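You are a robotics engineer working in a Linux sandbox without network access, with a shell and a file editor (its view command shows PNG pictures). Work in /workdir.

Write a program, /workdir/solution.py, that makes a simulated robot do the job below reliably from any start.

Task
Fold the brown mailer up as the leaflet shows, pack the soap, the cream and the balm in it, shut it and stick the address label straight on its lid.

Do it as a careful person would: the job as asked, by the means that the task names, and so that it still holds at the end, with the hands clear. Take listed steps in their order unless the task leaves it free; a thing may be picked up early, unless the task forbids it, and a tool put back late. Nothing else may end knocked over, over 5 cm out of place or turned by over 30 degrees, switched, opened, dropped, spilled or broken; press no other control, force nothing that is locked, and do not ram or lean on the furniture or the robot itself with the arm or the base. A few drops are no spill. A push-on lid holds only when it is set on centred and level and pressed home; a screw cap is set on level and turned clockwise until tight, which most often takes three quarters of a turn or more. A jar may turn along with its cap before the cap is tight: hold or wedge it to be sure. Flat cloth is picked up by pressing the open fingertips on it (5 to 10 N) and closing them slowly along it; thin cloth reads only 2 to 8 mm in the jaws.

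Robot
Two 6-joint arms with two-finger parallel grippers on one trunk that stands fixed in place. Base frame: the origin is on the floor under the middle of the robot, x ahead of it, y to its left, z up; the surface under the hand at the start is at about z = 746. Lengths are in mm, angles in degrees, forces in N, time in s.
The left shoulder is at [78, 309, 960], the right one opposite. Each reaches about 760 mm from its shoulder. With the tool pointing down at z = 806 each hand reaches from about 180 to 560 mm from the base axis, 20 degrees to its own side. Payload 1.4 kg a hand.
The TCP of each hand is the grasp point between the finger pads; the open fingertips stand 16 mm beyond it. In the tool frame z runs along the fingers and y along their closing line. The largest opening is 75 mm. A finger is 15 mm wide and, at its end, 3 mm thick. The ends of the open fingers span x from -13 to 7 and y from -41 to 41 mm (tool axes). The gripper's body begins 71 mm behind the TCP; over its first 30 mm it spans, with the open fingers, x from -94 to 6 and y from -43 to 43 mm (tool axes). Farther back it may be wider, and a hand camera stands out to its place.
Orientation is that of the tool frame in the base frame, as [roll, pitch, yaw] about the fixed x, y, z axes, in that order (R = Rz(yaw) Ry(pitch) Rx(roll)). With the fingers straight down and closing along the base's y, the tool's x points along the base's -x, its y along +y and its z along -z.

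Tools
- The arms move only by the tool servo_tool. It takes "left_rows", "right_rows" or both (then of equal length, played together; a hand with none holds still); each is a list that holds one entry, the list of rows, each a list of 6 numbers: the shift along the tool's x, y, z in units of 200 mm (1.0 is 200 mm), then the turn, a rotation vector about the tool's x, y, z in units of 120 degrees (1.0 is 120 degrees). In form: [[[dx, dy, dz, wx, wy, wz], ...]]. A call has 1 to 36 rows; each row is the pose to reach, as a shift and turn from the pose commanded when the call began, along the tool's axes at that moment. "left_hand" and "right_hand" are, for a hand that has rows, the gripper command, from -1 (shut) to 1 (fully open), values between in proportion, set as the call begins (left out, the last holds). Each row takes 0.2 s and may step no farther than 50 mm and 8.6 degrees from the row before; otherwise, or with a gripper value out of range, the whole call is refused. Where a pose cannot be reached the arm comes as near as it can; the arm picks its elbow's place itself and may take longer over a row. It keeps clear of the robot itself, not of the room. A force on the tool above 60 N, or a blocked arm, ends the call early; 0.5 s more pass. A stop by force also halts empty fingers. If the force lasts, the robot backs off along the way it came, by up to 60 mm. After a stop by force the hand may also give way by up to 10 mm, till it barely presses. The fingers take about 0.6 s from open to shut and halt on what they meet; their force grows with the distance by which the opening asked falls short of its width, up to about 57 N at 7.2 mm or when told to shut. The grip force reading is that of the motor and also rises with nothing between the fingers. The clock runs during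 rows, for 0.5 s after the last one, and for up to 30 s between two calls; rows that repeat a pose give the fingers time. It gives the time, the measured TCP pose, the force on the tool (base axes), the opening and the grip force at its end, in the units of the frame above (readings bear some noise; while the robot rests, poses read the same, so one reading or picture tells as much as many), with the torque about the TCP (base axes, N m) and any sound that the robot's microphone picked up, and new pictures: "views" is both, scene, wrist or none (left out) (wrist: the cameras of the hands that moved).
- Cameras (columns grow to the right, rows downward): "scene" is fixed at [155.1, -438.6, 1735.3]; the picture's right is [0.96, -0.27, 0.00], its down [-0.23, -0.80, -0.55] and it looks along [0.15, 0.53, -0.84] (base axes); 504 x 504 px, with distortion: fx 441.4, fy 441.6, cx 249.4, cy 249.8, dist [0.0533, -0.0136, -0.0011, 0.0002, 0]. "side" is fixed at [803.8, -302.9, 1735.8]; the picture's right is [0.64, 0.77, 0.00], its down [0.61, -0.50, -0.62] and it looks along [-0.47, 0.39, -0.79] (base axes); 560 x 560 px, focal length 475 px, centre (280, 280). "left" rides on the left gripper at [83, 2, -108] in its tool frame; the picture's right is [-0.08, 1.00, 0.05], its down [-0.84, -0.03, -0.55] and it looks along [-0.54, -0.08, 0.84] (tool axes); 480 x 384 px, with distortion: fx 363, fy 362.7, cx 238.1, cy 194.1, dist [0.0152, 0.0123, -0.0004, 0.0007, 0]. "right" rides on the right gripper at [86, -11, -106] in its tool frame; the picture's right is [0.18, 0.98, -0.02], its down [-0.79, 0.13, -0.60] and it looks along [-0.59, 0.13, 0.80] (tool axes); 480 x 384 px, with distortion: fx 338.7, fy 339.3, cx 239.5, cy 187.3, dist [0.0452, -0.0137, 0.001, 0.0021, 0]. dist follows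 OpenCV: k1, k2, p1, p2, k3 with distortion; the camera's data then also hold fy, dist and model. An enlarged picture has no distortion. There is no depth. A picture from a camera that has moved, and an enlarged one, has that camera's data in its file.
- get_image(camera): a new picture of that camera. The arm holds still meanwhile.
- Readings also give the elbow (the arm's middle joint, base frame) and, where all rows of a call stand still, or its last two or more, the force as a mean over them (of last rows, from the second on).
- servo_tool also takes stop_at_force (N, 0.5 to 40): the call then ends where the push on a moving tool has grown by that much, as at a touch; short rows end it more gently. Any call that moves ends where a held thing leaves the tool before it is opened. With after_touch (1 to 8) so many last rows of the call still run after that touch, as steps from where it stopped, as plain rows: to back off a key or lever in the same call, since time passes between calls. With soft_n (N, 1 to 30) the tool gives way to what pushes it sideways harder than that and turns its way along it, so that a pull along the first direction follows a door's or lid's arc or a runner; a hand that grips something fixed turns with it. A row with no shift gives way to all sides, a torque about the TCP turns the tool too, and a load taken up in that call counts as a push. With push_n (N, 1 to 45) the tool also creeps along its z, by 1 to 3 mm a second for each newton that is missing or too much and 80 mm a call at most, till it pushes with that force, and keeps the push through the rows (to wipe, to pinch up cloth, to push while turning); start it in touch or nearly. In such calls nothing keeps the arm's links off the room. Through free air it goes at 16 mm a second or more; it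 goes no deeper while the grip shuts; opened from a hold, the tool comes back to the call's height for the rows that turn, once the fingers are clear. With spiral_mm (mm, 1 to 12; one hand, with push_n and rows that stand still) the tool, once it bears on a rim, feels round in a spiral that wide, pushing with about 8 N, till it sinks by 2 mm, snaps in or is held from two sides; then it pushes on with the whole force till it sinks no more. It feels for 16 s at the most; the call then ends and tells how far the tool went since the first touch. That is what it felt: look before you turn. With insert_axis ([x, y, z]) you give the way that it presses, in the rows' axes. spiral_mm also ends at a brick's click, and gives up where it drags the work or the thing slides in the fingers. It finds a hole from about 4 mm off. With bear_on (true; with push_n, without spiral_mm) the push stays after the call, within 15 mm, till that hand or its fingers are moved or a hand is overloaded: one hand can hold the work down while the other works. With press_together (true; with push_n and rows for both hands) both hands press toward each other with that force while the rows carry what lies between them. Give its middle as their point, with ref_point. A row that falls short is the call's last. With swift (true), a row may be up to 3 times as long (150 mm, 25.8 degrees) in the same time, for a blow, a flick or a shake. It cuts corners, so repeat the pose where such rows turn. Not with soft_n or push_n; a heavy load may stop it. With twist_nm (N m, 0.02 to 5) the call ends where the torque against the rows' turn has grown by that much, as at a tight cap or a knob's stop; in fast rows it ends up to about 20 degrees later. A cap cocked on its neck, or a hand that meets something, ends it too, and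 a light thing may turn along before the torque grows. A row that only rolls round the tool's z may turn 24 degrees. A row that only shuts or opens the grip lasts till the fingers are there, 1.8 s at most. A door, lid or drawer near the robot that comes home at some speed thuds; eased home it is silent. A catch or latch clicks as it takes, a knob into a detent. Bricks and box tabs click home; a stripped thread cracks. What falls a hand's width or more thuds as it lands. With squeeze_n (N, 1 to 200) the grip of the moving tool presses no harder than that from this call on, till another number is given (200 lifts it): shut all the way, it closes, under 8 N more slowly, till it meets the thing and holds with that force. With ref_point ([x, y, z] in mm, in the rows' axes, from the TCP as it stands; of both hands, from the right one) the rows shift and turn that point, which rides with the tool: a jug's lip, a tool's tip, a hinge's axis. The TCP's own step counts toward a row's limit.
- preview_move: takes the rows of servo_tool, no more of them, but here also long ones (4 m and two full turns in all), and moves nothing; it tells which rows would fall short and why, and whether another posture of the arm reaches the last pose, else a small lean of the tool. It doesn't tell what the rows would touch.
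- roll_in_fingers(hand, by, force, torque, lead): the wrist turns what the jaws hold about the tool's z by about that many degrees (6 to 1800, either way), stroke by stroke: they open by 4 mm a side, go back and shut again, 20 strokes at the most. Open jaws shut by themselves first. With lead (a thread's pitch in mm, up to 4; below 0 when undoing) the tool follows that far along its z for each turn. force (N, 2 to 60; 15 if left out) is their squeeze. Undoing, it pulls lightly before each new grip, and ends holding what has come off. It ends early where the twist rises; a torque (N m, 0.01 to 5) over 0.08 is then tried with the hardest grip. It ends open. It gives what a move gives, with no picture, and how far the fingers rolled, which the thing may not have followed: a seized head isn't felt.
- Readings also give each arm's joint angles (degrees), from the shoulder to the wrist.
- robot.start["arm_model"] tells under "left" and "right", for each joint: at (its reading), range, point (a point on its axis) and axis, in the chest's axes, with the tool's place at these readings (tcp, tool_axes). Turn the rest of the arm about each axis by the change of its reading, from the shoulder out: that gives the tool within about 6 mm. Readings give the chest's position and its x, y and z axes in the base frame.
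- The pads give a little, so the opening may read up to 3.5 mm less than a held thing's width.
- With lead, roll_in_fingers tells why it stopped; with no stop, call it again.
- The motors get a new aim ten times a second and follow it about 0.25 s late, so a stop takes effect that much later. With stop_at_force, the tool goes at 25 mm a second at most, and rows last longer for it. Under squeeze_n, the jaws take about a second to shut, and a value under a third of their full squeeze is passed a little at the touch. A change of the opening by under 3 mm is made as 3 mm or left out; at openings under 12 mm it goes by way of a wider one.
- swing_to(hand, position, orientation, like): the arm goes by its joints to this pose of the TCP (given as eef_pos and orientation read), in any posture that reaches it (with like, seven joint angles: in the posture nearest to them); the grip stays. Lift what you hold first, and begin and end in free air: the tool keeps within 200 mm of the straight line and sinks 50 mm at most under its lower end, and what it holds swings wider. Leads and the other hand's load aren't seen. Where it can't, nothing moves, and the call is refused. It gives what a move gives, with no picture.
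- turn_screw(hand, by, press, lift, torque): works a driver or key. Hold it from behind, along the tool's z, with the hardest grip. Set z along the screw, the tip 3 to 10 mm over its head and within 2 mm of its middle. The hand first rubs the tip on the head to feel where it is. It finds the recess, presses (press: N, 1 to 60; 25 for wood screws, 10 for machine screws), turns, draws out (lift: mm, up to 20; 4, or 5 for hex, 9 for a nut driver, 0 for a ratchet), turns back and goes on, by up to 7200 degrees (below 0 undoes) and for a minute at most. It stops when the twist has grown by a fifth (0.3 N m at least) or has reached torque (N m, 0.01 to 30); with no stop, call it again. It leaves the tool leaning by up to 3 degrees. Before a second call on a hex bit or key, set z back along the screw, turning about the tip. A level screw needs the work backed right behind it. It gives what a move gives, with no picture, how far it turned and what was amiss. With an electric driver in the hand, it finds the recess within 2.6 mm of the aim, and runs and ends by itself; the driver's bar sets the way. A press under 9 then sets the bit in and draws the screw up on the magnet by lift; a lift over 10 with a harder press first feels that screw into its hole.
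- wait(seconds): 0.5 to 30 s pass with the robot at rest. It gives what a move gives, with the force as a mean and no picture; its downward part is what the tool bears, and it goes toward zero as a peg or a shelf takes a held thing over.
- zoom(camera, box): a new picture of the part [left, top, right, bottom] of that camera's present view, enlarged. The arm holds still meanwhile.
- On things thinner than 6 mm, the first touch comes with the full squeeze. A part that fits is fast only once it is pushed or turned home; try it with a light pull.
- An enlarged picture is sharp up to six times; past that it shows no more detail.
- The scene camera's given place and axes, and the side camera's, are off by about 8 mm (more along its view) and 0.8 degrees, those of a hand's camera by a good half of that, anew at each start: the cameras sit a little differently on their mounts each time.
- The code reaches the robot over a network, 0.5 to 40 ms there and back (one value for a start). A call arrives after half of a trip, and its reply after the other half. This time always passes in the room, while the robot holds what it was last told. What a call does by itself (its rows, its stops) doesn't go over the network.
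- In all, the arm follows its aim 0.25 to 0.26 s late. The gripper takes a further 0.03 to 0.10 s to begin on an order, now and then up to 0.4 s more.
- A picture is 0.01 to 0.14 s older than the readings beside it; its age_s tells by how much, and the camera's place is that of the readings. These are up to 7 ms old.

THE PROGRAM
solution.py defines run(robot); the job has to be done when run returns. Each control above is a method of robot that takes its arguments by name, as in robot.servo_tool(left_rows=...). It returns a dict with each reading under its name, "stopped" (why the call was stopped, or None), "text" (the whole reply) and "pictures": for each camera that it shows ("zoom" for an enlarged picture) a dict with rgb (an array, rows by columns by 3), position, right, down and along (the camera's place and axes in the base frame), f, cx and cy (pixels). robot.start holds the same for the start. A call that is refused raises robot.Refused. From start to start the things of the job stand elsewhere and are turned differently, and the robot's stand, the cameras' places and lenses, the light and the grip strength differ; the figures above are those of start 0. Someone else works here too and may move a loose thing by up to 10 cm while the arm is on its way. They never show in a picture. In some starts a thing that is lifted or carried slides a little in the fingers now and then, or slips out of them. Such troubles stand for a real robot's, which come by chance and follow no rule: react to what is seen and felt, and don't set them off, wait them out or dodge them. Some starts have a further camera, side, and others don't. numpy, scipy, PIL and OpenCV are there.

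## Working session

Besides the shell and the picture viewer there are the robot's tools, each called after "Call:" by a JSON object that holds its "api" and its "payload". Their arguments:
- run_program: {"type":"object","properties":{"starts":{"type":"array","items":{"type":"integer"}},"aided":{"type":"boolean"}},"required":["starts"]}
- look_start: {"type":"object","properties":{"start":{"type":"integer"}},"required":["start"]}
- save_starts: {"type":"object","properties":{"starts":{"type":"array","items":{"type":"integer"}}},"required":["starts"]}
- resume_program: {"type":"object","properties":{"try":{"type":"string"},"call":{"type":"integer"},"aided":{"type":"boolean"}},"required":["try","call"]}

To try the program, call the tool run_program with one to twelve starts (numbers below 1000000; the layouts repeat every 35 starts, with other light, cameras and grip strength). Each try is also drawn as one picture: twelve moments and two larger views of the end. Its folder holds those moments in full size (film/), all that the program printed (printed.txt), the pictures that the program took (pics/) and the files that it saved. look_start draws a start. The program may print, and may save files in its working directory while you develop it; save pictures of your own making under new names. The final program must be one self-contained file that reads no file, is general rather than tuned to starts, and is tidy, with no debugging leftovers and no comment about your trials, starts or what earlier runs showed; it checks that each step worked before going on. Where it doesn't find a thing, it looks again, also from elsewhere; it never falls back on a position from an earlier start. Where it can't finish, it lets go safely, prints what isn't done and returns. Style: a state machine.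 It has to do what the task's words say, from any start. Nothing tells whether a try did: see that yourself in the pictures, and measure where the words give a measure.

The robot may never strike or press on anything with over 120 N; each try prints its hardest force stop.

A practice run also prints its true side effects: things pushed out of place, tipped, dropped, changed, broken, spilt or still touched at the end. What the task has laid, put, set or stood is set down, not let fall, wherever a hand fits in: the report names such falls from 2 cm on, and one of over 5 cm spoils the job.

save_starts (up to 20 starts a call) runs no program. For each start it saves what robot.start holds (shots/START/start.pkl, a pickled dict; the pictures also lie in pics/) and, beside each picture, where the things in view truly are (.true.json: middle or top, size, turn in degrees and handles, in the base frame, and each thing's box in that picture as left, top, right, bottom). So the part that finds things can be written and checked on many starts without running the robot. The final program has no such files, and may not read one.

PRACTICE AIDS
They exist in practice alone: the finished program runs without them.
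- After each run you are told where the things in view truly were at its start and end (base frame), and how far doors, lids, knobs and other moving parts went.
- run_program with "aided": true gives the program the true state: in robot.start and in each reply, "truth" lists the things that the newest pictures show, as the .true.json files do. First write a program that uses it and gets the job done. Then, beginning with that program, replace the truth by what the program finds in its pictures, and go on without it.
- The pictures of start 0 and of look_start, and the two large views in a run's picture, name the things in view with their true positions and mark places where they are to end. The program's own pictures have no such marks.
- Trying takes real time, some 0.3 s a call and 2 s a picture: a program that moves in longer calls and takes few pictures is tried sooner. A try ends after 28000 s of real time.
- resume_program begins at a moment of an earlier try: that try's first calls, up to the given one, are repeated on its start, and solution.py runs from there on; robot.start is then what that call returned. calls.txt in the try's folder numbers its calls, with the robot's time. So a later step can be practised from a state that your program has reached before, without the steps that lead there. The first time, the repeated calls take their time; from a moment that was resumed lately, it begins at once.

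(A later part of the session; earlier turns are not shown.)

```bash
cd /workdir; cut -c1-200 runs/110_start255/notes.txt | tail -32; grep -n "def shove" -A22 src/f_moves.py; python3 tools/roll.py 111 2>&1 | tail -30
```

```text
[267 565s] shut [28.1 95.7 23.9] F [ 1.3 -1.8  0.1] w 8.30 outer=90.4 top=60.7 inner=118.9 back=87.9 front=89.7 back ear=89.9 front ear=89.9 
[268 566s] grip 0/9 [28.2 95.6 23.8] F [ 0.8 -1.1  0.1] w 9.00 outer=90.4 top=60.7 inner=118.9 back=87.9 front=89.7 back ear=90.0 front ear=90.0 
[269 567s]   press 6 [26.6 95.1 20.1] F [-2.1 -0.8 11.2] w 9.00 outer=90.4 top=60.7 inner=118.9 back=87.9 front=89.7 back ear=90.0 front ear=90.0 
[270 568s]   press 14 [23.3 95.9 16. ] F [ 1.3 -2.1 17.9] w 8.60 outer=90.4 top=60.8 inner=118.8 back=87.9 front=89.7 back ear=90.0 front ear=90.0 
[271 570s]   press 24 [17.9 96.9  7.8] F [ 4. -4. 24.] w 8.60 outer=90.4 top=61.0 inner=118.7 back=87.9 front=89.6 back ear=89.9 front ear=89.9 
[272 570s] !! {'left hand out of reach, approached as far as the arm can': "row 2 (row 2: the arm would meet the robot's body; short by 26.0 mm and 5.0 degrees)"}
[274 572s]   press 36 [20.3 93.5 16.6] F [10.2 -6.2  5.1] w 8.60 outer=90.3 top=61.8 inner=117.9 back=87.9 front=89.7 back ear=89.8 front ear=89.8 
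[277 574s] grip 0/3 [25.5 96.2 23.4] F [0.  0.2 0.5] w 9.00 outer=90.3 top=61.8 inner=117.9 back=87.9 front=89.7 back ear=89.9 front ear=89.9 
[278 575s]   press 6 [24.8 97.3 19.5] F [-5.4  0.  12.6] w 9.00 outer=90.3 top=62.4 inner=117.3 back=87.9 front=89.7 back ear=89.9 front ear=89.9 
[279 576s]   press 14 [23.  97.2 16.4] F [-4.7 -0.8 22.9] w 9.00 outer=90.2 top=64.1 inner=115.7 back=87.9 front=89.7 back ear=89.8 front ear=89.8 
[280 578s]   press 24 [16.  98.9  6.6] F [-0.7 -2.5 28.6] w 9.00 outer=90.2 top=65.5 inner=114.3 back=87.9 front=89.7 back ear=89.7 front ear=89.7 
[281 578s] !! {'left hand out of reach, approached as far as the arm can': "row 2 (row 2: the arm would meet the robot's body; short by 19.0 mm and 3.0 degrees)"}
[283 580s]   press 36 [17.4 94.4 15.6] F [ 7.7 -1.6  9.3] w 9.40 outer=90.1 top=67.8 inner=112.2 back=87.9 front=89.9 back ear=89.6 front ear=89.6 
[284 582s] grip 14/200 [23.6 95.3 25. ] F [-3.6  0.5  0.1] w 14.40 outer=89.7 top=64.2 inner=110.0 back=87.8 front=90.1 back ear=89.5 front ear=89.5 
[285 583s]   press 6 [21.9 96.  17.9] F [-3.8  1.3 12.9] w 14.00 outer=89.6 top=70.4 inner=104.7 back=87.7 front=89.7 back ear=89.5 front ear=89.5 
[286 584s]   press 14 [20.5 95.8 15.4] F [-1.9 -1.9 21.9] w 14.00 outer=89.6 top=70.6 inner=104.5 back=87.7 front=89.7 back ear=89.5 front ear=89.5 
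[287 585s]   press 24 [13.3 96.8  5.6] F [-0.7 -1.  28.6] w 14.00 outer=89.6 top=70.6 inner=104.4 back=87.7 front=89.7 back ear=89.5 front ear=89.5 
[288 586s] !! {'left hand out of reach, approached as far as the arm can': "row 2 (row 2: the arm would meet the robot's body; short by 22.0 mm and 4.0 degrees)"}
[290 588s]   press 36 [12.2 93.3 14.1] F [ 8.4 -4.6  6.2] w 14.00 outer=89.6 top=70.5 inner=104.5 back=87.6 front=90.1 back ear=89.5 front ear=89.5 
[291 590s] grip 11/200 [23.7 96.5 23.6] F [-2.1  0.1 -0.6] w 9.40 outer=90.2 top=65.1 inner=114.7 back=87.5 front=89.8 back ear=89.7 front ear=89.7 
[292 591s]   press 6 [23.  95.8 18.2] F [-3.   1.8 13.3] w 10.40 outer=90.5 top=68.6 inner=109.1 back=87.4 front=89.8 back ear=91.1 front ear=91.2 
[293 592s]   press 14 [20.9 95.8 15.4] F [-1.5 -0.1 20.5] w 8.60 outer=90.2 top=69.5 inner=110.6 back=87.4 front=89.8 back ear=89.7 front ear=89.7 
[294 594s]   press 24 [14.3 98.3  5.8] F [-0.1 -0.6 26.3] w 8.60 outer=90.2 top=69.6 inner=110.5 back=87.4 front=89.8 back ear=89.7 front ear=89.7 
[295 595s] !! {'left hand out of reach, approached as far as the arm can': "row 2 (row 2: the arm would meet the robot's body; short by 17.0 mm and 3.0 degrees)"}
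[297 596s]   press 36 [15.7 94.5 15.1] F [10.5 -6.8  9.1] w 8.60 outer=90.0 top=69.4 inner=110.7 back=87.4 front=89.9 back ear=89.5 front ear=89.5 
[298 598s] grip 0/9 [23.  98.  22.2] F [-0.8 -1.   0.3] w 9.00 outer=90.0 top=68.9 inner=111.1 back=87.4 front=90.0 back ear=89.6 front ear=89.6 
[299 599s]   press 6 [22.2 98.5 18.3] F [-4.   1.2 12.8] w 9.00 outer=90.2 top=68.9 inner=111.1 back=87.4 front=89.6 back ear=89.7 front ear=89.7 
[300 600s]   press 14 [20.2 97.6 15.1] F [-1.3  0.3 21. ] w 9.00 outer=90.1 top=69.5 inner=110.5 back=87.4 front=89.6 back ear=89.6 front ear=89.6 
[301 601s]   press 24 [13.3 99.1  5.6] F [ 0.7 -2.5 26.7] w 9.00 outer=90.0 top=70.9 inner=109.2 back=87.4 front=89.6 back ear=89.6 front ear=89.6 
[302 602s] !! {'left hand out of reach, approached as far as the arm can': "row 2 (row 2: the arm would meet the robot's body; short by 19.0 mm and 4.0 degrees)"}
[304 604s]   press 36 [15.1 95.5 14.5] F [11.3 -4.7  1.3] w 9.00 outer=89.9 top=72.6 inner=107.6 back=87.4 front=89.8 back ear=89.5 front ear=89.5 
[306 604s] wall 224 cpu 12 mem 441
234:    def shove(self, hand, poses, pushes, speed=60, grip=None):
235-        """Go through the poses while the fingertips exert the push that belongs to each."""
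236-        arm = self.arms[hand]
237-        if DEV.get("step") and len(poses) > 2: return [(self.shove(hand, [p], [f], speed, grip), st(self, "step", hand, DEV["step"](arm))) for p, f in zip(poses, pushes)]  # TRACE
238-        path, forces = [arm.goal], [arm.push]
239-        for pose, push in zip(poses, pushes):
240-            leg = through(path[-1], [pose], speed)
241-            path += leg
242-            forces += list(np.linspace(forces[-1], push, len(leg) + 1)[1:])
243-        self.rig.play({hand: path[1:]}, None if grip is None else {hand: grip}, {hand: forces[1:]})
244-
245-    def guide(self, hand, poses, pushes, speed=40, extra=np.zeros(3)):
246-        """Shove through the poses one by one, and add to the pushes what it takes to keep up."""
247-        for pose, push in zip(poses, pushes):
248-            self.shove(hand, [pose], [push + extra], speed)
249-            extra = np.clip(extra + 0.6 * self.arms[hand].lag(), -2.5, 2.5)
250-            st(self, "guide %s" % extra, hand)  # TRACE
251-        return extra
```

```bash
cd /workdir && cat tools/roll.py; grep -n "def fork" -A14 src/*.py; grep -n "def shots" -A10 src/z_dev.py; ls runs/110_start255/pics | tail
```

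```text
import sys,glob,re
for d in sorted(sum((glob.glob('/workdir/runs/%s*'%p) for p in sys.argv[1:]),[])):
    try: L=open(d+'/notes.txt').read().split('\n')
    except: continue
    cur={}; out=None
    for l in L:
        for k,v in re.findall(r'(?<![a-zA-Z])((?:[LR]back |[LR]front )?[A-Za-z]+)=(-?\d+)',l): cur[k]=v
        if 'CHECKPOINT' in l:
            if out and len(out)>1: print(' '.join(out)[:330])
            out=[d[-12:-9]+d[-3:]+' '+l.split()[5][0]] if 'roll' in l else None
            if out: s=l.split()[5][0].upper()
        elif out is not None:
            m=re.search(r'\] (over|shut|sheared|press) . at .*err \[([^\]]*)\] F \[([^\]]*)\] w ([\d.]+)',l)
            if m: out.append('%s%.1f(%s,%s)'%(m[1][0] if m[1]!='sheared' else 'X',float(m[4]),cur.get(s+'top'),cur.get(s+'inner'))+(' b%s f%s'%(cur.get('back'),cur.get('front')) if m[1]=='over' else ''))
            if 'click' in l and 'FAIL' not in l: out.append('C'*l.count('click'))
            if 'FAILURE' in l: out.append('FAIL')
src/f_moves.py:17:def fork(rim, way, opening, tilt, lean=0.0, out=0.0, up=0.0, depth=0.0):
src/f_moves.py-18-    """Tool pose astride an edge, which lies so deep on the outer finger's pad. At tilt 90 the fingers
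src/f_moves.py-19-    run along the panel; way tells on which side the camera is."""
src/f_moves.py-20-    r = rot(EX, -tilt) @ rot(EY, lean) @ leaning(0, 0, 180 if way > 0 else 0)
src/f_moves.py-21-    return rim @ frame(r, vec(0, out, up) - r @ vec(0, way * opening / 2, TIP[2] - depth))
src/f_moves.py-22-
src/f_moves.py-23-
src/f_moves.py-24-class Mover(Bench):
src/f_moves.py-25-    """Moves whose hand orientation is chosen by the room there is."""
src/f_moves.py-26-
src/f_moves.py-27-    def strain(self, hand, poses, angles, opening=0.0, skip=(), mate=True, push=np.zeros(3)):
src/f_moves.py-28-        """Per pose: 0 with ample room, 1 where the arm just touches something or a joint is at its end."""
src/f_moves.py-29-        arm, poses = self.arms[hand], np.asarray(poses)
src/f_moves.py-30-        q = arm.posture(poses)[0]
src/f_moves.py-31-        cost = np.maximum((18 - arm.chain.margin(q)) / 14, (34 - q[:, 2]) / 22)
147:def shots(job, p, size=90):
148-    for c in job.rig.fixed: job.rig.close_up(c, p + size * np.r_[np.eye(3), -np.eye(3)])
149-def enter(job):
150-    if DEV.get('state') != job.state or job.shaken: checkpoint(job, ' '.join(job.state))
151-    DEV['state'] = job.state
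152-    return job.state[:len(DEV.get('until', 'x'))] == DEV.get('until')
153-def failed(job, trouble):
154-    note('FAILURE', trouble, [f.name for f in traceback.extract_tb(trouble.__traceback__)[1:]]); DEV['fails'] = DEV.get('fails', 0) + 1
155-    if job.place is not None: shots(job, apply(job.place, (30, 0, 40)), 200)
156-    return DEV['fails'] > DEV.get('patience', 0)
358_zoom.json
358_zoom.png
373_zoom.json
373_zoom.png
374_zoom.json
374_zoom.png
404_zoom.json
404_zoom.png
405_zoom.json
405_zoom.png
```

```bash
cd /workdir && python3 - <<'E'
s=open('exp/reroll2.py').read()
head=s[:s.index('def main')].replace("if tag=='shut': raise Halt()","if tag=='shut':\n            import sys; DEV['L']=dict(sys._getframe(1).f_locals); raise Halt()")
open('exp/reroll3.py','w').write(head+'''def main(robot):
    job=start_roll(robot); h='left'; arm=job.arms[h]; rig=job.rig; L=DEV['L']; astride,lean,palm=L['astride'],L['lean'],L['palm']
    S(job,'shut')
    for t in (-6,-9,-12,-3):
        rig.line(h,[astride(lean,9,palm+8,0)]*3,grip=26,squeeze_n=200)
        rig.line(h,[astride(lean,9,palm+8,0)]*3,grip=14); S(job,'grip 14')
        rig.line(h,[astride(lean,10+0.8*t,palm+8,t)]*3); S(job,' tilt %d'%t)
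        for f in (6,14,20):
            job.shove(h,[astride(lean,10+0.8*t,palm,t)]*3,[-f*EZ]*3,30); S(job,'  press %d'%f)
            if rig.heard.count('click')>1: return
''')
E
python3 tools/build.py exp/reroll3.py runs/102_start255/ck_243.pkl
```

```text
(no output)
```

Call:
{"api": "resume_program", "payload": {"try": "101_start255", "call": 295, "aided": true}}

```text
start 255: the program ran to its end; ended at 592 s after 48 calls; force stops 0; side effects: order front is still touched; order left side is still touched; order left inner is still touched; order left roll is still touched; picture: runs/117_start255/film.png
truly, at the start (base frame, mm): brown mailer middle [422.0, -1.0, 751.0], turned -112.0 degrees; soap middle [493.0, 435.0, 766.0], turned 11.0 degrees; brown mailer inside top [425.0, -3.0, 753.0], turned -112.0 degrees; cream middle [423.0, 391.0, 766.0], turned 89.0 degrees; balm middle [370.0, 365.0, 765.0], turned 113.0 degrees; address label middle [482.0, -319.0, 825.0], turned -103.0 degrees; brown mailer left front ear middle [386.0, 142.0, 751.0], turned to -0.0 degrees (shut 90.0, open 0.0); order board middle [419.0, 405.0, 753.0], turned -60.0 degrees; label feeder middle [507.0, -325.0, 787.0], turned -103.0 degrees; teal t-shirt middle [446.0, -582.0, 787.0], its own corners (two of the hem, then the upper outer ends) [[451.0, -661.0, 752.0], [435.0, -589.0, 751.0], [535.0, -526.0, 751.0], [367.0, -641.0, 751.0]], the middle of its top edge [453.0, -497.0, 755.0], 19% lying open; brown mailer left inner wall middle [496.0, 184.0, 751.0], turned to 0.0 degrees (shut 90.0, open 0.0); brown mailer left wall top middle [483.0, 152.0, 751.0], turned to 0.0 degrees (shut 90.0, open 0.0); brown mailer right inner wall middle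 [348.0, -186.0, 751.0], turned to 0.0 degrees (shut 90.0, open 0.0); brown mailer left outer wall middle [470.0, 120.0, 751.0], turned to -0.0 degrees (shut 90.0, open 0.0); brown mailer front wall middle [340.0, 31.0, 751.0], turned to 0.0 degrees (shut 90.0, open 0.0); brown mailer right wall top middle [360.0, -154.0, 751.0], turned to 0.0 degrees (shut 90.0, open 0.0)
truly, at the end (base frame, mm): brown mailer middle [435.0, 39.0, 751.0], turned -90.0 degrees; soap middle [493.0, 435.0, 766.0], turned 11.0 degrees; brown mailer inside top [439.0, 39.0, 753.0], turned -90.0 degrees; cream middle [423.0, 391.0, 766.0], turned 89.0 degrees; balm middle [370.0, 365.0, 765.0], turned 113.0 degrees; address label middle [482.0, -319.0, 825.0], turned -103.0 degrees; brown mailer left outer wall middle [435.0, 137.0, 783.0], turned to 89.7 degrees (shut 90.0, open 0.0); brown mailer left inner wall middle [435.0, 129.0, 786.0], turned to 106.9 degrees (shut 90.0, open 0.0); brown mailer left back ear middle [468.0, 134.0, 783.0], turned to 89.7 degrees (shut 90.0, open 0.0); brown mailer left wall top middle [435.0, 134.0, 816.0], turned to 69.7 degrees (shut 90.0, open 0.0); brown mailer left front ear middle [403.0, 134.0, 782.0], turned to 89.5 degrees (shut 90.0, open 0.0); brown mailer front wall middle [378.0, 39.0, 783.0], turned to 89.7 degrees (shut 90.0, open 0.0); brown mailer right front ear middle [371.0, -80.0, 782.0], turned to -17.8 degrees (shut 90.0, open 0.0); brown mailer left lid wing middle [495.0, 149.0, 870.0], turned to 2.1 degrees (shut 90.0, open 0.0); brown mailer back wall middle [493.0, 39.0, 783.0], turned to 87.6 degrees (shut 90.0, open 0.0); brown mailer right outer wall middle [435.0, -91.0, 752.0], turned to 0.5 degrees (shut 90.0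, open 0.0)
truly, parts that move: brown mailer left front ear turns from 90 (shut) to 0 (open) degrees: -0 at the start, -0 to 90.1 on the way, 89.5 at the end; brown mailer left inner wall turns from 90 (shut) to 0 (open) degrees: 0 at the start, 0 to 118.3 on the way, 106.9 at the end; brown mailer left wall top turns from 90 (shut) to 0 (open) degrees: 0 at the start, 0 to 70.9 on the way, 69.7 at the end; brown mailer right inner wall turns from 90 (shut) to 0 (open) degrees: 0 at the start, 0 to 0.8 on the way, 0.8 at the end; brown mailer left outer wall turns from 90 (shut) to 0 (open) degrees: -0 at the start, -0 to 90.4 on the way, 89.7 at the end; brown mailer front wall turns from 90 (shut) to 0 (open) degrees: 0 at the start, 0 to 89.8 on the way, 89.7 at the end; brown mailer right wall top turns from 90 (shut) to 0 (open) degrees: 0 at the start, 0 to 1 on the way, 1 at the end; brown mailer left lid wing turns from 90 (shut) to 0 (open) degrees: 2.5 at the start, 2.1 to 2.5 on the way, 2.1 at the end
```

```bash
cd /workdir && cp final_111.py solution.py; cut -c1-170 runs/117_start255/notes.txt | tail -26
```

```text
[261 546s] look [ 0.3  0.  -0. ] 86%/3     3s
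[261 546s] choose left (48, 0) [0.  0.3 0.2 0.3]
[263 556s] over l at [28.  73.5 59.3] err [ 0.1  3.4 -1.1] F [ 1.1 -0.5 -0.4] w 59.80 TRUE Louter=86 box[434, 39, 751] yaw0 tilt0
[267 560s] shut l at [28.1 95.7 23.9] err [ 0.1  0.4 -2.3] F [ 1.6 -1.4  0.1] w 8.30 TRUE Linner=118 Louter=90 Ltop=61 box[434, 39, 752] yaw0 tilt0
[267 560s] shut [28.1 95.7 23.9] F [ 1.6 -1.4  0.1] w 8.30 outer=90.3 top=61.4 inner=118.3 back=87.8 front=89.8 back ear=89.9 front ear=89.9 
[269 564s] grip 14 [28.  94.7 24.7] F [ 0.5 -0.8 -0.6] w 11.20 outer=90.2 top=59.5 inner=117.8 back=87.8 front=89.7 back ear=89.8 front ear=89.8 
[270 565s]  tilt -6 [27.3 95.7 25.1] F [-1.4  1.2  0.5] w 14.00 outer=90.2 top=60.8 inner=116.4 back=87.8 front=89.8 back ear=89.9 front ear=89.9 
[271 566s]   press 6 [26.  96.2 19.8] F [-2.   0.8 10.5] w 14.40 outer=89.9 top=69.3 inner=109.3 back=87.8 front=89.7 back ear=89.8 front ear=89.7 
[272 568s]   press 14 [23.6 95.6 16.3] F [-1.8  0.1 19. ] w 14.40 outer=89.9 top=69.4 inner=109.2 back=87.8 front=89.7 back ear=89.6 front ear=89.5 
[273 569s]   press 20 [20.1 96.8 12.1] F [ 0.4 -0.8 24.2] w 14.40 outer=89.9 top=69.4 inner=109.2 back=87.8 front=89.7 back ear=89.6 front ear=89.5 
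[275 571s] grip 14 [26.3 93.4 24. ] F [-0.  -0.7  0.1] w 14.40 outer=89.8 top=61.3 inner=112.3 back=87.7 front=89.7 back ear=89.7 front ear=89.6 
[276 573s]  tilt -9 [27.8 96.2 25.1] F [-2.9  3.7  2.5] w 14.00 outer=90.3 top=61.5 inner=117.9 back=87.7 front=89.8 back ear=90.0 front ear=90.0 
[277 574s]   press 6 [27.5 96.6 19.9] F [-2.8  0.9 11.6] w 14.40 outer=90.4 top=65.8 inner=114.1 back=87.7 front=89.6 back ear=90.0 front ear=90.0 
[278 575s]   press 14 [25.1 95.7 16.5] F [-1.  -0.7 16.2] w 14.80 outer=90.4 top=68.4 inner=111.5 back=87.7 front=89.6 back ear=90.0 front ear=90.0 
[279 576s]   press 20 [21.7 96.9 12.3] F [-1.2 -0.6 23.6] w 14.80 outer=90.4 top=70.9 inner=109.2 back=87.7 front=89.6 back ear=90.0 front ear=90.0 
[281 579s] grip 14 [26.2 93.8 24.9] F [-0.7 -0.8 -0. ] w 13.70 outer=89.9 top=61.1 inner=113.5 back=87.6 front=89.7 back ear=89.6 front ear=89.5 
[282 580s]  tilt -12 [25.7 97.3 24.2] F [-2.9  2.8  2.2] w 15.10 outer=90.4 top=63.1 inner=116.7 back=87.6 front=89.7 back ear=90.0 front ear=90.0 
[283 582s]   press 6 [25.2 97.6 21.4] F [-4.4  2.1 12.2] w 15.50 outer=90.4 top=63.0 inner=116.7 back=87.6 front=89.7 back ear=90.0 front ear=90.0 
[284 583s]   press 14 [23.3 96.4 18.3] F [-4.8  0.5 18.5] w 15.50 outer=90.4 top=63.0 inner=116.7 back=87.6 front=89.7 back ear=90.0 front ear=90.0 
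[285 584s]   press 20 [20.9 96.6 14.5] F [-3.6  1.1 23.9] w 15.50 outer=90.4 top=63.2 inner=116.5 back=87.6 front=89.7 back ear=90.0 front ear=90.0 
[287 587s] grip 14 [27.9 93.4 24.6] F [ 0.5 -1.3  0.1] w 13.70 outer=89.9 top=62.0 inner=112.7 back=87.6 front=89.8 back ear=90.0 front ear=90.1 
[288 588s]  tilt -3 [27.3 93.7 24.5] F [-1.4  1.2  0.1] w 13.70 outer=90.0 top=61.9 inner=113.8 back=87.6 front=89.8 back ear=90.0 front ear=90.0 
[289 590s]   press 6 [26.4 95.4 19. ] F [-1.8  0.4 12.1] w 13.70 outer=89.9 top=69.4 inner=107.2 back=87.6 front=89.7 back ear=89.7 front ear=89.6 
[290 591s]   press 14 [24.1 94.5 15.8] F [-2.3  0.  20.3] w 13.70 outer=89.9 top=69.5 inner=107.1 back=87.6 front=89.7 back ear=89.7 front ear=89.6 
[291 592s]   press 20 [20.1 95.2 11.6] F [-0.5 -1.  24.9] w 14.00 outer=89.7 top=69.7 inner=106.9 back=87.6 front=89.7 back ear=89.7 front ear=89.5 
[291 592s] wall 220 cpu 7 mem 443
```

```bash
cd /workdir && python3 - <<'E'
s=open('exp/reroll3.py').read()
head=s[:s.index('def main')]
open('exp/reroll4.py','w').write(head+'''def main(robot):
    job=start_roll(robot); h='left'; arm=job.arms[h]; rig=job.rig; L=DEV['L']; astride,lean,palm=L['astride'],L['lean'],L['palm']
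    def P(t,f,tag,grip=None,**o):
        p=astride(lean,10+0.8*min(t,0),palm,t)
        if grip is None: job.shove(h,[p]*2,[-f*EZ]*2,30)
        else: rig.play({h:[p]*5},{h:grip},{h:[-f*EZ]},**o)
        S(job,'%s t%d f%d'%(tag,t,f)); return rig.heard.count('click')>1
    rig.line(h,[astride(lean,9,palm+8,0)]*3,grip=14,squeeze_n=200); S(job,'grip 14')
    for t in (-4,-7,-9,-11,-8,-5,-2):
        if P(t,18,'A'): return
    for k in range(2):
        if P(-3,18,'B shut',0,squeeze_n=15): return
        if P(-3,18,'B open',14,squeeze_n=200): return
    for k in range(2):
        if P(-3,24,'C shut',0,squeeze_n=9): return
        if P(-3,24,'C open',14,squeeze_n=200): return
''')
E
python3 tools/build.py exp/reroll4.py runs/102_start255/ck_243.pkl
```

```text
(no output)
```

Call:
{"api": "resume_program", "payload": {"try": "101_start255", "call": 295, "aided": true}}

```text
start 255: the program ran to its end; ended at 585 s after 42 calls; force stops 0; side effects: order front is still touched; order left side is still touched; order left inner is still touched; order left roll is still touched; picture: runs/118_start255/film.png
truly, at the start (base frame, mm): brown mailer middle [422.0, -1.0, 751.0], turned -112.0 degrees; soap middle [493.0, 435.0, 766.0], turned 11.0 degrees; brown mailer inside top [425.0, -3.0, 753.0], turned -112.0 degrees; cream middle [423.0, 391.0, 766.0], turned 89.0 degrees; balm middle [370.0, 365.0, 765.0], turned 113.0 degrees; address label middle [482.0, -319.0, 825.0], turned -103.0 degrees; brown mailer left front ear middle [386.0, 142.0, 751.0], turned to -0.0 degrees (shut 90.0, open 0.0); order board middle [419.0, 405.0, 753.0], turned -60.0 degrees; label feeder middle [507.0, -325.0, 787.0], turned -103.0 degrees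; teal t-shirt middle [446.0, -582.0, 787.0], its own corners (two of the hem, then the upper outer ends) [[451.0, -661.0, 752.0], [435.0, -589.0, 751.0], [535.0, -526.0, 751.0], [367.0, -641.0, 751.0]], the middle of its top edge [453.0, -497.0, 755.0], 19% lying open; brown mailer left inner wall middle [496.0, 184.0, 751.0], turned to 0.0 degrees (shut 90.0, open 0.0); brown mailer left wall top middle [483.0, 152.0, 751.0], turned to 0.0 degrees (shut 90.0, open 0.0); brown mailer right inner wall middle [348.0, -186.0, 751.0], turned to 0.0 degrees (shut 90.0, open 0.0); brown mailer left outer wall middle [470.0, 120.0, 751.0], turned to -0.0 degrees (shut 90.0, open 0.0); brown mailer front wall middle [340.0, 31.0, 751.0], turned to 0.0 degrees (shut 90.0, open 0.0); brown mailer right wall top middle [360.0, -154.0, 751.0], turned to 0.0 degrees (shut 90.0, open 0.0)
truly, at the end (base frame, mm): brown mailer middle [435.0, 39.0, 751.0], turned -90.0 degrees; soap middle [493.0, 435.0, 766.0], turned 11.0 degrees; brown mailer inside top [439.0, 39.0, 753.0], turned -90.0 degrees; cream middle [423.0, 391.0, 766.0], turned 89.0 degrees; balm middle [370.0, 365.0, 765.0], turned 113.0 degrees; address label middle [482.0, -319.0, 825.0], turned -103.0 degrees; brown mailer left outer wall middle [434.0, 137.0, 783.0], turned to 89.8 degrees (shut 90.0, open 0.0); brown mailer left inner wall middle [434.0, 128.0, 786.0], turned to 105.2 degrees (shut 90.0, open 0.0); brown mailer left back ear middle [467.0, 134.0, 783.0], turned to 90.0 degrees (shut 90.0, open 0.0); brown mailer left wall top middle [434.0, 134.0, 816.0], turned to 70.1 degrees (shut 90.0, open 0.0); brown mailer left front ear middle [403.0, 134.0, 782.0], turned to 90.1 degrees (shut 90.0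, open 0.0); brown mailer front wall middle [378.0, 39.0, 783.0], turned to 89.7 degrees (shut 90.0, open 0.0); brown mailer right front ear middle [371.0, -80.0, 782.0], turned to -17.8 degrees (shut 90.0, open 0.0); brown mailer left lid wing middle [495.0, 150.0, 870.0], turned to 2.2 degrees (shut 90.0, open 0.0); brown mailer back wall middle [493.0, 39.0, 783.0], turned to 87.5 degrees (shut 90.0, open 0.0); brown mailer right outer wall middle [436.0, -91.0, 752.0], turned to 0.4 degrees (shut 90.0, open 0.0)
truly, parts that move: brown mailer left front ear turns from 90 (shut) to 0 (open) degrees: -0 at the start, -0 to 91.9 on the way, 90.1 at the end; brown mailer left inner wall turns from 90 (shut) to 0 (open) degrees: 0 at the start, 0 to 119.6 on the way, 105.2 at the end; brown mailer left wall top turns from 90 (shut) to 0 (open) degrees: 0 at the start, 0 to 70.4 on the way, 70.1 at the end; brown mailer right inner wall turns from 90 (shut) to 0 (open) degrees: 0 at the start, 0 to 0.8 on the way, 0.8 at the end; brown mailer left outer wall turns from 90 (shut) to 0 (open) degrees: -0 at the start, -0 to 90.5 on the way, 89.8 at the end; brown mailer front wall turns from 90 (shut) to 0 (open) degrees: 0 at the start, 0 to 90.1 on the way, 89.7 at the end; brown mailer right wall top turns from 90 (shut) to 0 (open) degrees: 0 at the start, 0 to 1 on the way, 1 at the end; brown mailer left lid wing turns from 90 (shut) to 0 (open) degrees: 2.5 at the start, 2.2 to 2.5 on the way, 2.2 at the end
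```

```bash
cd /workdir && cp final_111.py solution.py; cut -c1-190 runs/118_start255/notes.txt | sed 's/ back=.*front ear=[0-9.]*//' | tail -22
```

```text
[261 546s] look [ 0.1 -0.   0. ] 86%/3     3s
[261 546s] choose left (48, 0) [0.  0.3 0.2 0.3]
[263 555s] over l at [27.9 73.7 59.7] err [ 0.1  3.6 -0.7] F [ 0.5 -1.3 -0.9] w 59.80 TRUE Louter=85 box[433, 39, 752] yaw0 tilt0
[267 560s] shut l at [27.5 95.9 24. ] err [-0.4  0.6 -2.2] F [ 0.8 -1.1 -0.9] w 8.30 TRUE Linner=120 Louter=90 Ltop=60
[268 562s] grip 14 [27.7 94.4 23.9] F [ 0.8 -1.4 -0.8] w 14.40 outer=90.0 top=59.2 inner=115.5 
[269 563s] A t-4 f18 [21.7 93.1 14.2] F [-1.4  0.3 20.6] w 14.80 outer=90.0 top=69.6 inner=105.9 
[270 564s] A t-7 f18 [21.8 94.  13.7] F [-1.7  2.2 23.3] w 15.50 outer=90.5 top=68.9 inner=106.8 
[271 565s] A t-9 f18 [21.6 93.5 14.1] F [-3.   3.3 24.6] w 15.80 outer=90.5 top=68.9 inner=106.9 
[272 566s] A t-11 f18 [21.9 95.1 14. ] F [-2.5  2.  23.4] w 15.10 outer=90.4 top=68.5 inner=110.0 
[273 568s] !! {'stopped': 'stopped in row 2 (left hand): the held thing left the tool; the commanded pose is now the measured one'}
[275 570s] A t-8 f18 [27.2 92.7 20.8] F [2.2 0.8 5.3] w 14.00 outer=89.9 top=65.3 inner=111.4 
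[276 571s] A t-5 f18 [21.9 93.9 13.1] F [-1.4 -2.7 21.9] w 14.00 outer=89.9 top=66.6 inner=110.2 
[277 572s] A t-2 f18 [21.8 93.1 13.4] F [ 2.2 -3.3 18.7] w 14.00 outer=89.7 top=68.7 inner=106.7 
[278 573s] B shut t-3 f18 [22.  94.1 12.7] F [ 0.   0.1 22.7] w 11.20 outer=90.4 top=68.8 inner=109.0 
[279 575s] B open t-3 f18 [22.1 93.8 12.6] F [ 0.2 -1.9 21.9] w 14.00 outer=89.7 top=70.0 inner=107.7 
[280 577s] B shut t-3 f18 [21.7 93.7 12.7] F [ 0.   0.7 23.5] w 11.20 outer=90.4 top=68.8 inner=109.1 
[281 578s] B open t-3 f18 [21.8 93.5 12.7] F [ 0.5 -1.9 22.2] w 14.00 outer=89.8 top=70.0 inner=108.0 
[282 580s] C shut t-3 f24 [18.6 94.5  6.9] F [ 2.4 -1.9 23.7] w 9.40 outer=90.3 top=69.7 inner=110.4 
[283 582s] C open t-3 f24 [18.3 92.4  7.2] F [ 3.9 -2.3 23.6] w 14.40 outer=89.6 top=70.4 inner=104.7 
[284 584s] C shut t-3 f24 [18.5 93.3  6.8] F [ 3.8 -2.4 24. ] w 14.00 outer=89.8 top=70.1 inner=105.1 
[285 585s] C open t-3 f24 [18.  93.3  6.8] F [ 3.8 -3.2 23.8] w 14.40 outer=89.8 top=70.1 inner=105.2 
[285 585s] wall 198 cpu 7 mem 442
```

```bash
cd /workdir && python3 - <<'E'
s=open('exp/reroll3.py').read()
head=s[:s.index('def main')]
open('exp/reroll5.py','w').write(head+'''def main(robot):
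    job=start_roll(robot); h='left'; arm=job.arms[h]; rig=job.rig; L=DEV['L']; astride,lean,palm=L['astride'],L['lean'],L['palm']
    tilts=(0,-2,-4,-5,-5,-2)
    for sq,n in ((3,8),(6,4),(3,4)):
        rig.grip(h,0,squeeze_n=sq); S(job,'grip %s'%sq)
        for k in range(n):
            job.shove(h,[astride(lean,9-t/2,palm,t) for t in tilts],[-22*EZ]*len(tilts),30); S(job,'  rock %d'%k)
            if rig.heard.count('click')>1: return
''')
E
python3 tools/build.py exp/reroll5.py runs/102_start255/ck_243.pkl
```

```text
(no output)
```

Call:
{"api": "resume_program", "payload": {"try": "101_start255", "call": 295, "aided": true}}

```text
start 255: the program ran to its end; ended at 565 s after 26 calls; force stops 0; side effects: order front is still touched; order left side is still touched; order left inner is still touched; order left roll is still touched; picture: runs/119_start255/film.png
truly, at the start (base frame, mm): brown mailer middle [422.0, -1.0, 751.0], turned -112.0 degrees; soap middle [493.0, 435.0, 766.0], turned 11.0 degrees; brown mailer inside top [425.0, -3.0, 753.0], turned -112.0 degrees; cream middle [423.0, 391.0, 766.0], turned 89.0 degrees; balm middle [370.0, 365.0, 765.0], turned 113.0 degrees; address label middle [482.0, -319.0, 825.0], turned -103.0 degrees; brown mailer left front ear middle [386.0, 142.0, 751.0], turned to -0.0 degrees (shut 90.0, open 0.0); order board middle [419.0, 405.0, 753.0], turned -60.0 degrees; label feeder middle [507.0, -325.0, 787.0], turned -103.0 degrees; teal t-shirt middle [446.0, -582.0, 787.0], its own corners (two of the hem, then the upper outer ends) [[451.0, -661.0, 752.0], [435.0, -589.0, 751.0], [535.0, -526.0, 751.0], [367.0, -641.0, 751.0]], the middle of its top edge [453.0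, -497.0, 755.0], 19% lying open; brown mailer left inner wall middle [496.0, 184.0, 751.0], turned to 0.0 degrees (shut 90.0, open 0.0); brown mailer left wall top middle [483.0, 152.0, 751.0], turned to 0.0 degrees (shut 90.0, open 0.0); brown mailer right inner wall middle [348.0, -186.0, 751.0], turned to 0.0 degrees (shut 90.0, open 0.0); brown mailer left outer wall middle [470.0, 120.0, 751.0], turned to -0.0 degrees (shut 90.0, open 0.0); brown mailer front wall middle [340.0, 31.0, 751.0], turned to 0.0 degrees (shut 90.0, open 0.0); brown mailer right wall top middle [360.0, -154.0, 751.0], turned to 0.0 degrees (shut 90.0, open 0.0)
truly, at the end (base frame, mm): brown mailer middle [434.0, 39.0, 751.0], turned -89.0 degrees; soap middle [493.0, 435.0, 766.0], turned 11.0 degrees; brown mailer inside top [438.0, 39.0, 753.0], turned -89.0 degrees; cream middle [423.0, 391.0, 766.0], turned 89.0 degrees; balm middle [370.0, 365.0, 765.0], turned 113.0 degrees; address label middle [482.0, -319.0, 825.0], turned -103.0 degrees; brown mailer left back ear middle [466.0, 135.0, 783.0], turned to 89.5 degrees (shut 90.0, open 0.0); brown mailer left outer wall middle [433.0, 138.0, 783.0], turned to 89.7 degrees (shut 90.0, open 0.0); brown mailer left inner wall middle [433.0, 131.0, 785.0], turned to 99.8 degrees (shut 90.0, open 0.0); brown mailer left wall top middle [433.0, 134.0, 815.0], turned to 80.5 degrees (shut 90.0, open 0.0); brown mailer left front ear middle [402.0, 134.0, 782.0], turned to 89.5 degrees (shut 90.0, open 0.0); brown mailer front wall middle [377.0, 39.0, 783.0], turned to 89.7 degrees (shut 90.0, open 0.0); brown mailer right front ear middle [371.0, -80.0, 782.0], turned to -17.8 degrees (shut 90.0, open 0.0); brown mailer left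 lid wing middle [493.0, 150.0, 870.0], turned to 2.3 degrees (shut 90.0, open 0.0); brown mailer back wall middle [492.0, 40.0, 783.0], turned to 87.9 degrees (shut 90.0, open 0.0); brown mailer right outer wall middle [435.0, -91.0, 752.0], turned to 0.5 degrees (shut 90.0, open 0.0)
truly, parts that move: brown mailer left front ear turns from 90 (shut) to 0 (open) degrees: -0 at the start, -0 to 90 on the way, 89.5 at the end; brown mailer left inner wall turns from 90 (shut) to 0 (open) degrees: 0 at the start, 0 to 118.7 on the way, 99.8 at the end; brown mailer left wall top turns from 90 (shut) to 0 (open) degrees: 0 at the start, 0 to 80.5 on the way, 80.5 at the end; brown mailer right inner wall turns from 90 (shut) to 0 (open) degrees: 0 at the start, 0 to 0.8 on the way, 0.8 at the end; brown mailer left outer wall turns from 90 (shut) to 0 (open) degrees: -0 at the start, -0 to 90.4 on the way, 89.7 at the end; brown mailer front wall turns from 90 (shut) to 0 (open) degrees: 0 at the start, 0 to 89.8 on the way, 89.7 at the end; brown mailer right wall top turns from 90 (shut) to 0 (open) degrees: 0 at the start, 0 to 1 on the way, 1 at the end; brown mailer left lid wing turns from 90 (shut) to 0 (open) degrees: 2.5 at the start, 2.3 to 2.5 on the way, 2.3 at the end
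```

```bash
cd /workdir && cp final_111.py solution.py; cut -c1-190 runs/119_start255/notes.txt | sed 's/ back=.*front ear=[0-9.]*//' | tail -22
```

```text
[246 524s] choose right (1, -40, 56) [0.]
[248 530s] took r at [-57.2 -38.3  41.1] err [-0.7 -0.3 -1.9] F [1.4 0.2 0.9] w 2.50 TRUE Lfront ear=90 Linner=71 Rback ear=-23 Rfront ear=-18 back=84 box[434, 39, 752] yaw0 tilt0 front=90
[253 534s] look [ 1.5 -0.4 -0. ] 87%/3     3s
[253 534s] plan left ['83/55/180', '83/55/180'] [0.  0.5]
[255 542s] lid l at [ 68.4  69.8 119.5] err [-1.3 -0.2 -0.3] F [ 4.1  0.8 -0.8] w 0.00 TRUE Lback ear=89 Llid wing=2 Louter=51 Ltop=38
[257 544s] lid l at [ 84.7  68.5 118.6] err [-0.7 -1.5  0.5] F [-4.3 -0.1 -0.4] w 0.00 TRUE back=89
[261 548s] look [ 0.  -0.1  0.1] 86%/3     3s
[261 548s] choose left (48, 0) [0.  0.3 0.2 0.3]
[263 557s] over l at [27.7 73.5 59.5] err [-0.2  3.4 -0.9] F [ 0.9 -0.9 -1.7] w 59.80 TRUE Louter=86 box[434, 39, 752] yaw1 tilt0
[267 562s] shut l at [28.3 95.8 24. ] err [ 0.3  0.5 -2.1] F [ 1.2 -1.3 -0.9] w 8.30 TRUE Linner=119 Louter=90 Ltop=61
[268 563s] grip 3 [28.3 95.7 24. ] F [ 0.  -1.2  0.8] w 9.00 outer=90.4 top=60.9 inner=118.7 
[269 565s] !! {'heard': 'click, click'}
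[269 565s]   rock 0 [19.9 95.2 10.5] F [-0.4 -1.6 22.2] w 9.70 outer=89.7 top=80.5 inner=99.8 click, click
[269 565s] wall 131 cpu 7 mem 442
```

```bash
cd /workdir && python3 - <<'E'
def sub(f,a,b):
    s=open(f).read(); assert s.count(a)==1,(f,a); open(f,'w').write(s.replace(a,b))
sub('src/i_sides.py','''                # The wall's top widens as they sink, so further presses rock the hand inward to give it room.
                tilts = (0, 0, -2, -4, -5, -5, -5, -2, 0) if attempt % 3 else (0, 0, 0, 0)
                self.rig.grip(hand, 0, squeeze_n=9)
''','''                # The wall's top widens as they sink, so further presses are slacker still and rock the hand inward.
                tilts, squeeze = ((0, 0, -2, -4, -5, -5, -5, -2, 0), 3) if attempt % 3 else ((0, 0, 0, 0), 9)
                self.rig.grip(hand, 0, squeeze_n=squeeze)
''')
sub('src/i_sides.py','min(12 + 2 * attempt, 24)','min(12 + 3 * attempt, 24)')
sub('src/n_job.py','''        self.rig.heard = ""
        self.pick(name)
        if "crack" in self.rig.heard:
            self.flaws.append(f"the carton of the {name} has been dented")
''','''        self.pick(name)
''')
sub('src/n_job.py','''    def state_packed(self, name):
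''','''    def state_packed(self, name):
        if "crack" in self.rig.heard:
            self.flaws.append(f"the carton of the {name} has been dented")
        self.rig.heard = ""
''')
sub('src/j_pack.py','''        self.shove(hand, [shifted(pose, 10 * EZ), pose, pose, pose], [-k * EZ for k in (0, 0, 1.5, 1.5)], 50)
''','''        self.rig.line(hand, [shifted(pose, 12 * EZ)], 50)
        # A set opening keeps the jaws from closing further as the carton lands.
        self.shove(hand, [pose] * 3, [-k * EZ for k in (0, 1.5, 1.5)], 50, arm.opening - 1.3)
''')
E
ls -t exp | head -8; for f in $(ls -t exp | sed -n 4,6p); do echo "--- $f"; cat exp/$f; done; for r in 113 114; do cat runs/${r}_start263/printed.txt | cut -c1-160 | head -30; done; diff -r src_111 src; python3 tools/build.py exp/reroll.py runs/102_start255/ck_243.pkl
```

```text
reroll5.py
reroll4.py
reroll3.py
reroll2.py
reroll.py
sq7.py
sq6.py
sq5.py
--- reroll2.py
class Halt(Exception): pass
def start_roll(robot):
    global st
    job=revive(Job,robot); s=robot.start
    for h,a in job.arms.items(): a.read(s); a.restart()
    for h in HANDS: job.rig.settle(h,s)
    job.holds={}; job.place=job.seen_place=placed(432.3,41.5,0.3)
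    job.angles.update({'left outer':50,'left top':45,'left inner':65,'back':84.5,'left front ear':90,'left back ear':89,'left wing':2}); job.seen_angles=dict(job.angles)
    old=st
    def st(job,tag,h,spot=TIP):
        old(job,tag,h,spot)
        if tag=='shut': raise Halt()
    try: job.state_roll('left')
    except Halt: pass
    st=old
    return job
def S(job,tag):
    a=job.arms['left']; m=inv(job.place); T=true_angles()
    note(tag,apply(m@a.pose,TIP),'F',a.force,'w',a.opening,' '.join('%s=%.1f'%(k.replace('left ',''),T[k]) for k in ('left outer','left top','left inner','back','front','left back ear','left front ear') if k in T),job.rig.heard)
def main(robot):
    job=start_roll(robot); h='left'; arm=job.arms[h]; rig=job.rig; g=arm.goal; low=shifted(g,-8*EZ)
    S(job,'shut')
    for w,sq in ((0,9),(0,3),(14,200),(11,200),(0,9)):
        rig.line(h,[g]*3,grip=w,squeeze_n=sq); S(job,'grip %s/%s'%(w,sq))
        for f in (6,14,24,36):
            job.shove(h,[low]*3,[-f*EZ]*3,30); S(job,'  press %d'%f)
            if rig.heard.count('click')>1: return
        if sq==9: shots(job,apply(job.place,(0,95,50)),70)
--- reroll.py
def main(robot):
    DEV['patience']=2; job=revive(Job,robot); DEV['until']=('swap',); s=robot.start
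    for h,a in job.arms.items(): a.read(s); a.restart()
    for h in HANDS: job.rig.settle(h,s)
    job.holds={}; job.shaken=True; job.place=job.seen_place=placed(428,33,2)
    job.angles.update({'left outer':80,'left top':75,'left inner':55,'back':84})
    job.run()
--- sq7.py
def main(robot):
    job=revive(Job,robot); hand='left'; arm=job.arms[hand]; s=robot.start; call=job.rig.call; last={}
    def spy(tool,**a):
        r=call(tool,**a); last.update(r); return r
    job.rig.call=spy
    def R():
        s='%.1f/%.0f%s'%(arm.opening,last['left_grip_force'],job.rig.heard); job.rig.heard=''; return s
    for a in job.arms.values(): a.read(s); a.restart()
    low=shifted(arm.pose,1*EZ); home=shifted(low,4*EZ); arm.rows([low]*9,[-18*EZ]*9)
    job.rig.play({hand:[low,home,home,home]},{hand:40},squeeze_n=200); job.rig.settle(hand,last); w=20.9; out=[]
    for i in range(26):
        job.rig.play({hand:[home]},{hand:w+15+0.37*(i%7)},squeeze_n=200); a=arm.opening
        job.shove(hand,[low]*4,[-k*EZ for k in (2,8,12,12)])
        job.rig.play({hand:[low]*2},{hand:0},{hand:[-12*EZ]},squeeze_n=SQ); b=arm.opening; t=last['clock']
        job.shove(hand,[low]*2+[home]*8,[-k*EZ for k in [6]+[0]*9]); out.append('%.1f>%s(%.1f)'%(a-b,R(),last['clock']-t))
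        if arm.opening<14: break
    print(*out)
SQ=1
1.2 18.2/3.5(0.9) 18.2/2.8(0.9) 18.2/3.5(1.0) 18.2/3.5(0.9) 18.2/2.9(0.9)
0.6 18.2/2.8(0.9) 18.2/3.0(0.9) 18.2/3.1(0.9) 18.2/3.7(1.0) 18.2/2.9(0.9)
1.2 18.2/3.4(0.9) 18.2/3.2(0.9) 18.2/3.1(0.9) 18.2/3.2(0.9) 18.2/3.6(1.0)
1.8 18.2/3.1(0.9) 18.2/3.0(0.9) 18.2/3.0(0.9) 18.2/3.4(0.9) 18.2/3.6(0.9)
0.0 18.2/3.3(1.0) 17.9/0.0(1.4) 17.9/0.0(0.9) 17.9/0.1(0.9) 17.9/0.1(0.9)
1.2 13.8/5.8(1.5) 13.8/6.1(0.9) 13.8/6.0(0.9) 13.8/6.0(0.9) 13.8/6.4(0.9)
2.4 13.8/5.7(0.9) 13.8/5.7(1.0) 13.8/6.0(0.9) 13.8/6.1(0.9) 13.8/5.9(0.9)
1.2 13.8/5.9(0.9) 13.8/6.7(1.0) 13.8/5.9(0.9) 13.8/6.3(0.9) 13.8/6.1(0.9)
1.8 13.8/6.2(0.9) 13.8/6.4(0.9) 13.8/5.9(0.9) 13.8/6.2(1.0) 13.8/6.2(0.9)
up 18.2 3.6 None 656.8 None
floor 18.2 2.8 None 657.7 None
cap lifted 17.9 13.5 None 659.5 None
later 17.9 14.3 None 661.2 None
shut 11.5 52.3 None 662.9 None
diff -r src_111/i_sides.py src/i_sides.py
170,172c170,172
<                 # The wall's top widens as they sink, so further presses rock the hand inward to give it room.
<                 tilts = (0, 0, -2, -4, -5, -5, -5, -2, 0) if attempt % 3 else (0, 0, 0, 0)
<                 self.rig.grip(hand, 0, squeeze_n=9)
---
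>                 # The wall's top widens as they sink, so further presses are slacker still and rock the hand inward.
>                 tilts, squeeze = ((0, 0, -2, -4, -5, -5, -5, -2, 0), 3) if attempt % 3 else ((0, 0, 0, 0), 9)
>                 self.rig.grip(hand, 0, squeeze_n=squeeze)
174c174
<                            [-min(12 + 2 * attempt, 24) * EZ] * len(tilts) + [np.zeros(3)] * 3, 30)
---
>                            [-min(12 + 3 * attempt, 24) * EZ] * len(tilts) + [np.zeros(3)] * 3, 30)
diff -r src_111/j_pack.py src/j_pack.py
89c89,91
<         self.shove(hand, [shifted(pose, 10 * EZ), pose, pose, pose], [-k * EZ for k in (0, 0, 1.5, 1.5)], 50)
---
>         self.rig.line(hand, [shifted(pose, 12 * EZ)], 50)
>         # A set opening keeps the jaws from closing further as the carton lands.
>         self.shove(hand, [pose] * 3, [-k * EZ for k in (0, 1.5, 1.5)], 50, arm.opening - 1.3)
diff -r src_111/n_job.py src/n_job.py
246d245
<         self.rig.heard = ""
248,249d246
<         if "crack" in self.rig.heard:
<             self.flaws.append(f"the carton of the {name} has been dented")
258a256,258
>         if "crack" in self.rig.heard:
>             self.flaws.append(f"the carton of the {name} has been dented")
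>         self.rig.heard = ""
```

Call:
{"api": "resume_program", "payload": {"try": "101_start255", "call": 295, "aided": true}}

```text
start 255: the program ran to its end; ended at 591 s after 39 calls; force stops 0; side effects: order left side is still touched; order left inner is still touched; picture: runs/120_start255/film.png
truly, at the start (base frame, mm): brown mailer middle [422.0, -1.0, 751.0], turned -112.0 degrees; soap middle [493.0, 435.0, 766.0], turned 11.0 degrees; brown mailer inside top [425.0, -3.0, 753.0], turned -112.0 degrees; cream middle [423.0, 391.0, 766.0], turned 89.0 degrees; balm middle [370.0, 365.0, 765.0], turned 113.0 degrees; address label middle [482.0, -319.0, 825.0], turned -103.0 degrees; brown mailer left front ear middle [386.0, 142.0, 751.0], turned to -0.0 degrees (shut 90.0, open 0.0); order board middle [419.0, 405.0, 753.0], turned -60.0 degrees; label feeder middle [507.0, -325.0, 787.0], turned -103.0 degrees; teal t-shirt middle [446.0, -582.0, 787.0], its own corners (two of the hem, then the upper outer ends) [[451.0, -661.0, 752.0], [435.0, -589.0, 751.0], [535.0, -526.0, 751.0], [367.0, -641.0, 751.0]], the middle of its top edge [453.0, -497.0, 755.0], 19% lying open; brown mailer left inner wall middle [496.0, 184.0, 751.0], turned to 0.0 degrees (shut 90.0, open 0.0); brown mailer left wall top middle [483.0, 152.0, 751.0], turned to 0.0 degrees (shut 90.0, open 0.0); brown mailer right inner wall middle [348.0, -186.0, 751.0], turned to 0.0 degrees (shut 90.0, open 0.0); brown mailer left outer wall middle [470.0, 120.0, 751.0], turned to -0.0 degrees (shut 90.0, open 0.0); brown mailer front wall middle [340.0, 31.0, 751.0], turned to 0.0 degrees (shut 90.0, open 0.0); brown mailer right wall top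 middle [360.0, -154.0, 751.0], turned to 0.0 degrees (shut 90.0, open 0.0)
truly, at the end (base frame, mm): brown mailer middle [433.0, 40.0, 751.0], turned -89.0 degrees; soap middle [493.0, 435.0, 766.0], turned 11.0 degrees; brown mailer inside top [437.0, 40.0, 753.0], turned -89.0 degrees; cream middle [423.0, 391.0, 766.0], turned 89.0 degrees; balm middle [370.0, 365.0, 765.0], turned 113.0 degrees; address label middle [482.0, -319.0, 825.0], turned -103.0 degrees; brown mailer left back ear middle [463.0, 136.0, 783.0], turned to 89.5 degrees (shut 90.0, open 0.0); brown mailer left outer wall middle [431.0, 138.0, 783.0], turned to 89.8 degrees (shut 90.0, open 0.0); brown mailer left inner wall middle [431.0, 132.0, 785.0], turned to 99.9 degrees (shut 90.0, open 0.0); brown mailer left wall top middle [431.0, 135.0, 815.0], turned to 80.5 degrees (shut 90.0, open 0.0); brown mailer left front ear middle [399.0, 134.0, 782.0], turned to 89.5 degrees (shut 90.0, open 0.0); brown mailer left lid wing middle [490.0, 151.0, 870.0], turned to 2.2 degrees (shut 90.0, open 0.0); brown mailer back wall middle [490.0, 41.0, 783.0], turned to 87.9 degrees (shut 90.0, open 0.0); brown mailer front wall middle [376.0, 39.0, 783.0], turned to 89.8 degrees (shut 90.0, open 0.0); brown mailer lid middle [493.0, 41.0, 869.0], turned to 0.3 degrees (shut 90.0, open 0.0); brown mailer tuck flap middle [496.0, 41.0, 952.0], turned to 0.0 degrees (shut 90.0, open 0.0)
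truly, parts that move: brown mailer left front ear turns from 90 (shut) to 0 (open) degrees: -0 at the start, -0 to 90 on the way, 89.5 at the end; brown mailer left inner wall turns from 90 (shut) to 0 (open) degrees: 0 at the start, 0 to 119.8 on the way, 99.9 at the end; brown mailer left wall top turns from 90 (shut) to 0 (open) degrees: 0 at the start, 0 to 80.5 on the way, 80.5 at the end; brown mailer right inner wall turns from 90 (shut) to 0 (open) degrees: 0 at the start, 0 to 0.8 on the way, 0.8 at the end; brown mailer left outer wall turns from 90 (shut) to 0 (open) degrees: -0 at the start, -0 to 90.4 on the way, 89.8 at the end; brown mailer front wall turns from 90 (shut) to 0 (open) degrees: 0 at the start, 0 to 89.8 on the way, 89.8 at the end; brown mailer right wall top turns from 90 (shut) to 0 (open) degrees: 0 at the start, 0 to 1 on the way, 1 at the end; brown mailer left lid wing turns from 90 (shut) to 0 (open) degrees: 2.5 at the start, 2.2 to 2.5 on the way, 2.2 at the end
```

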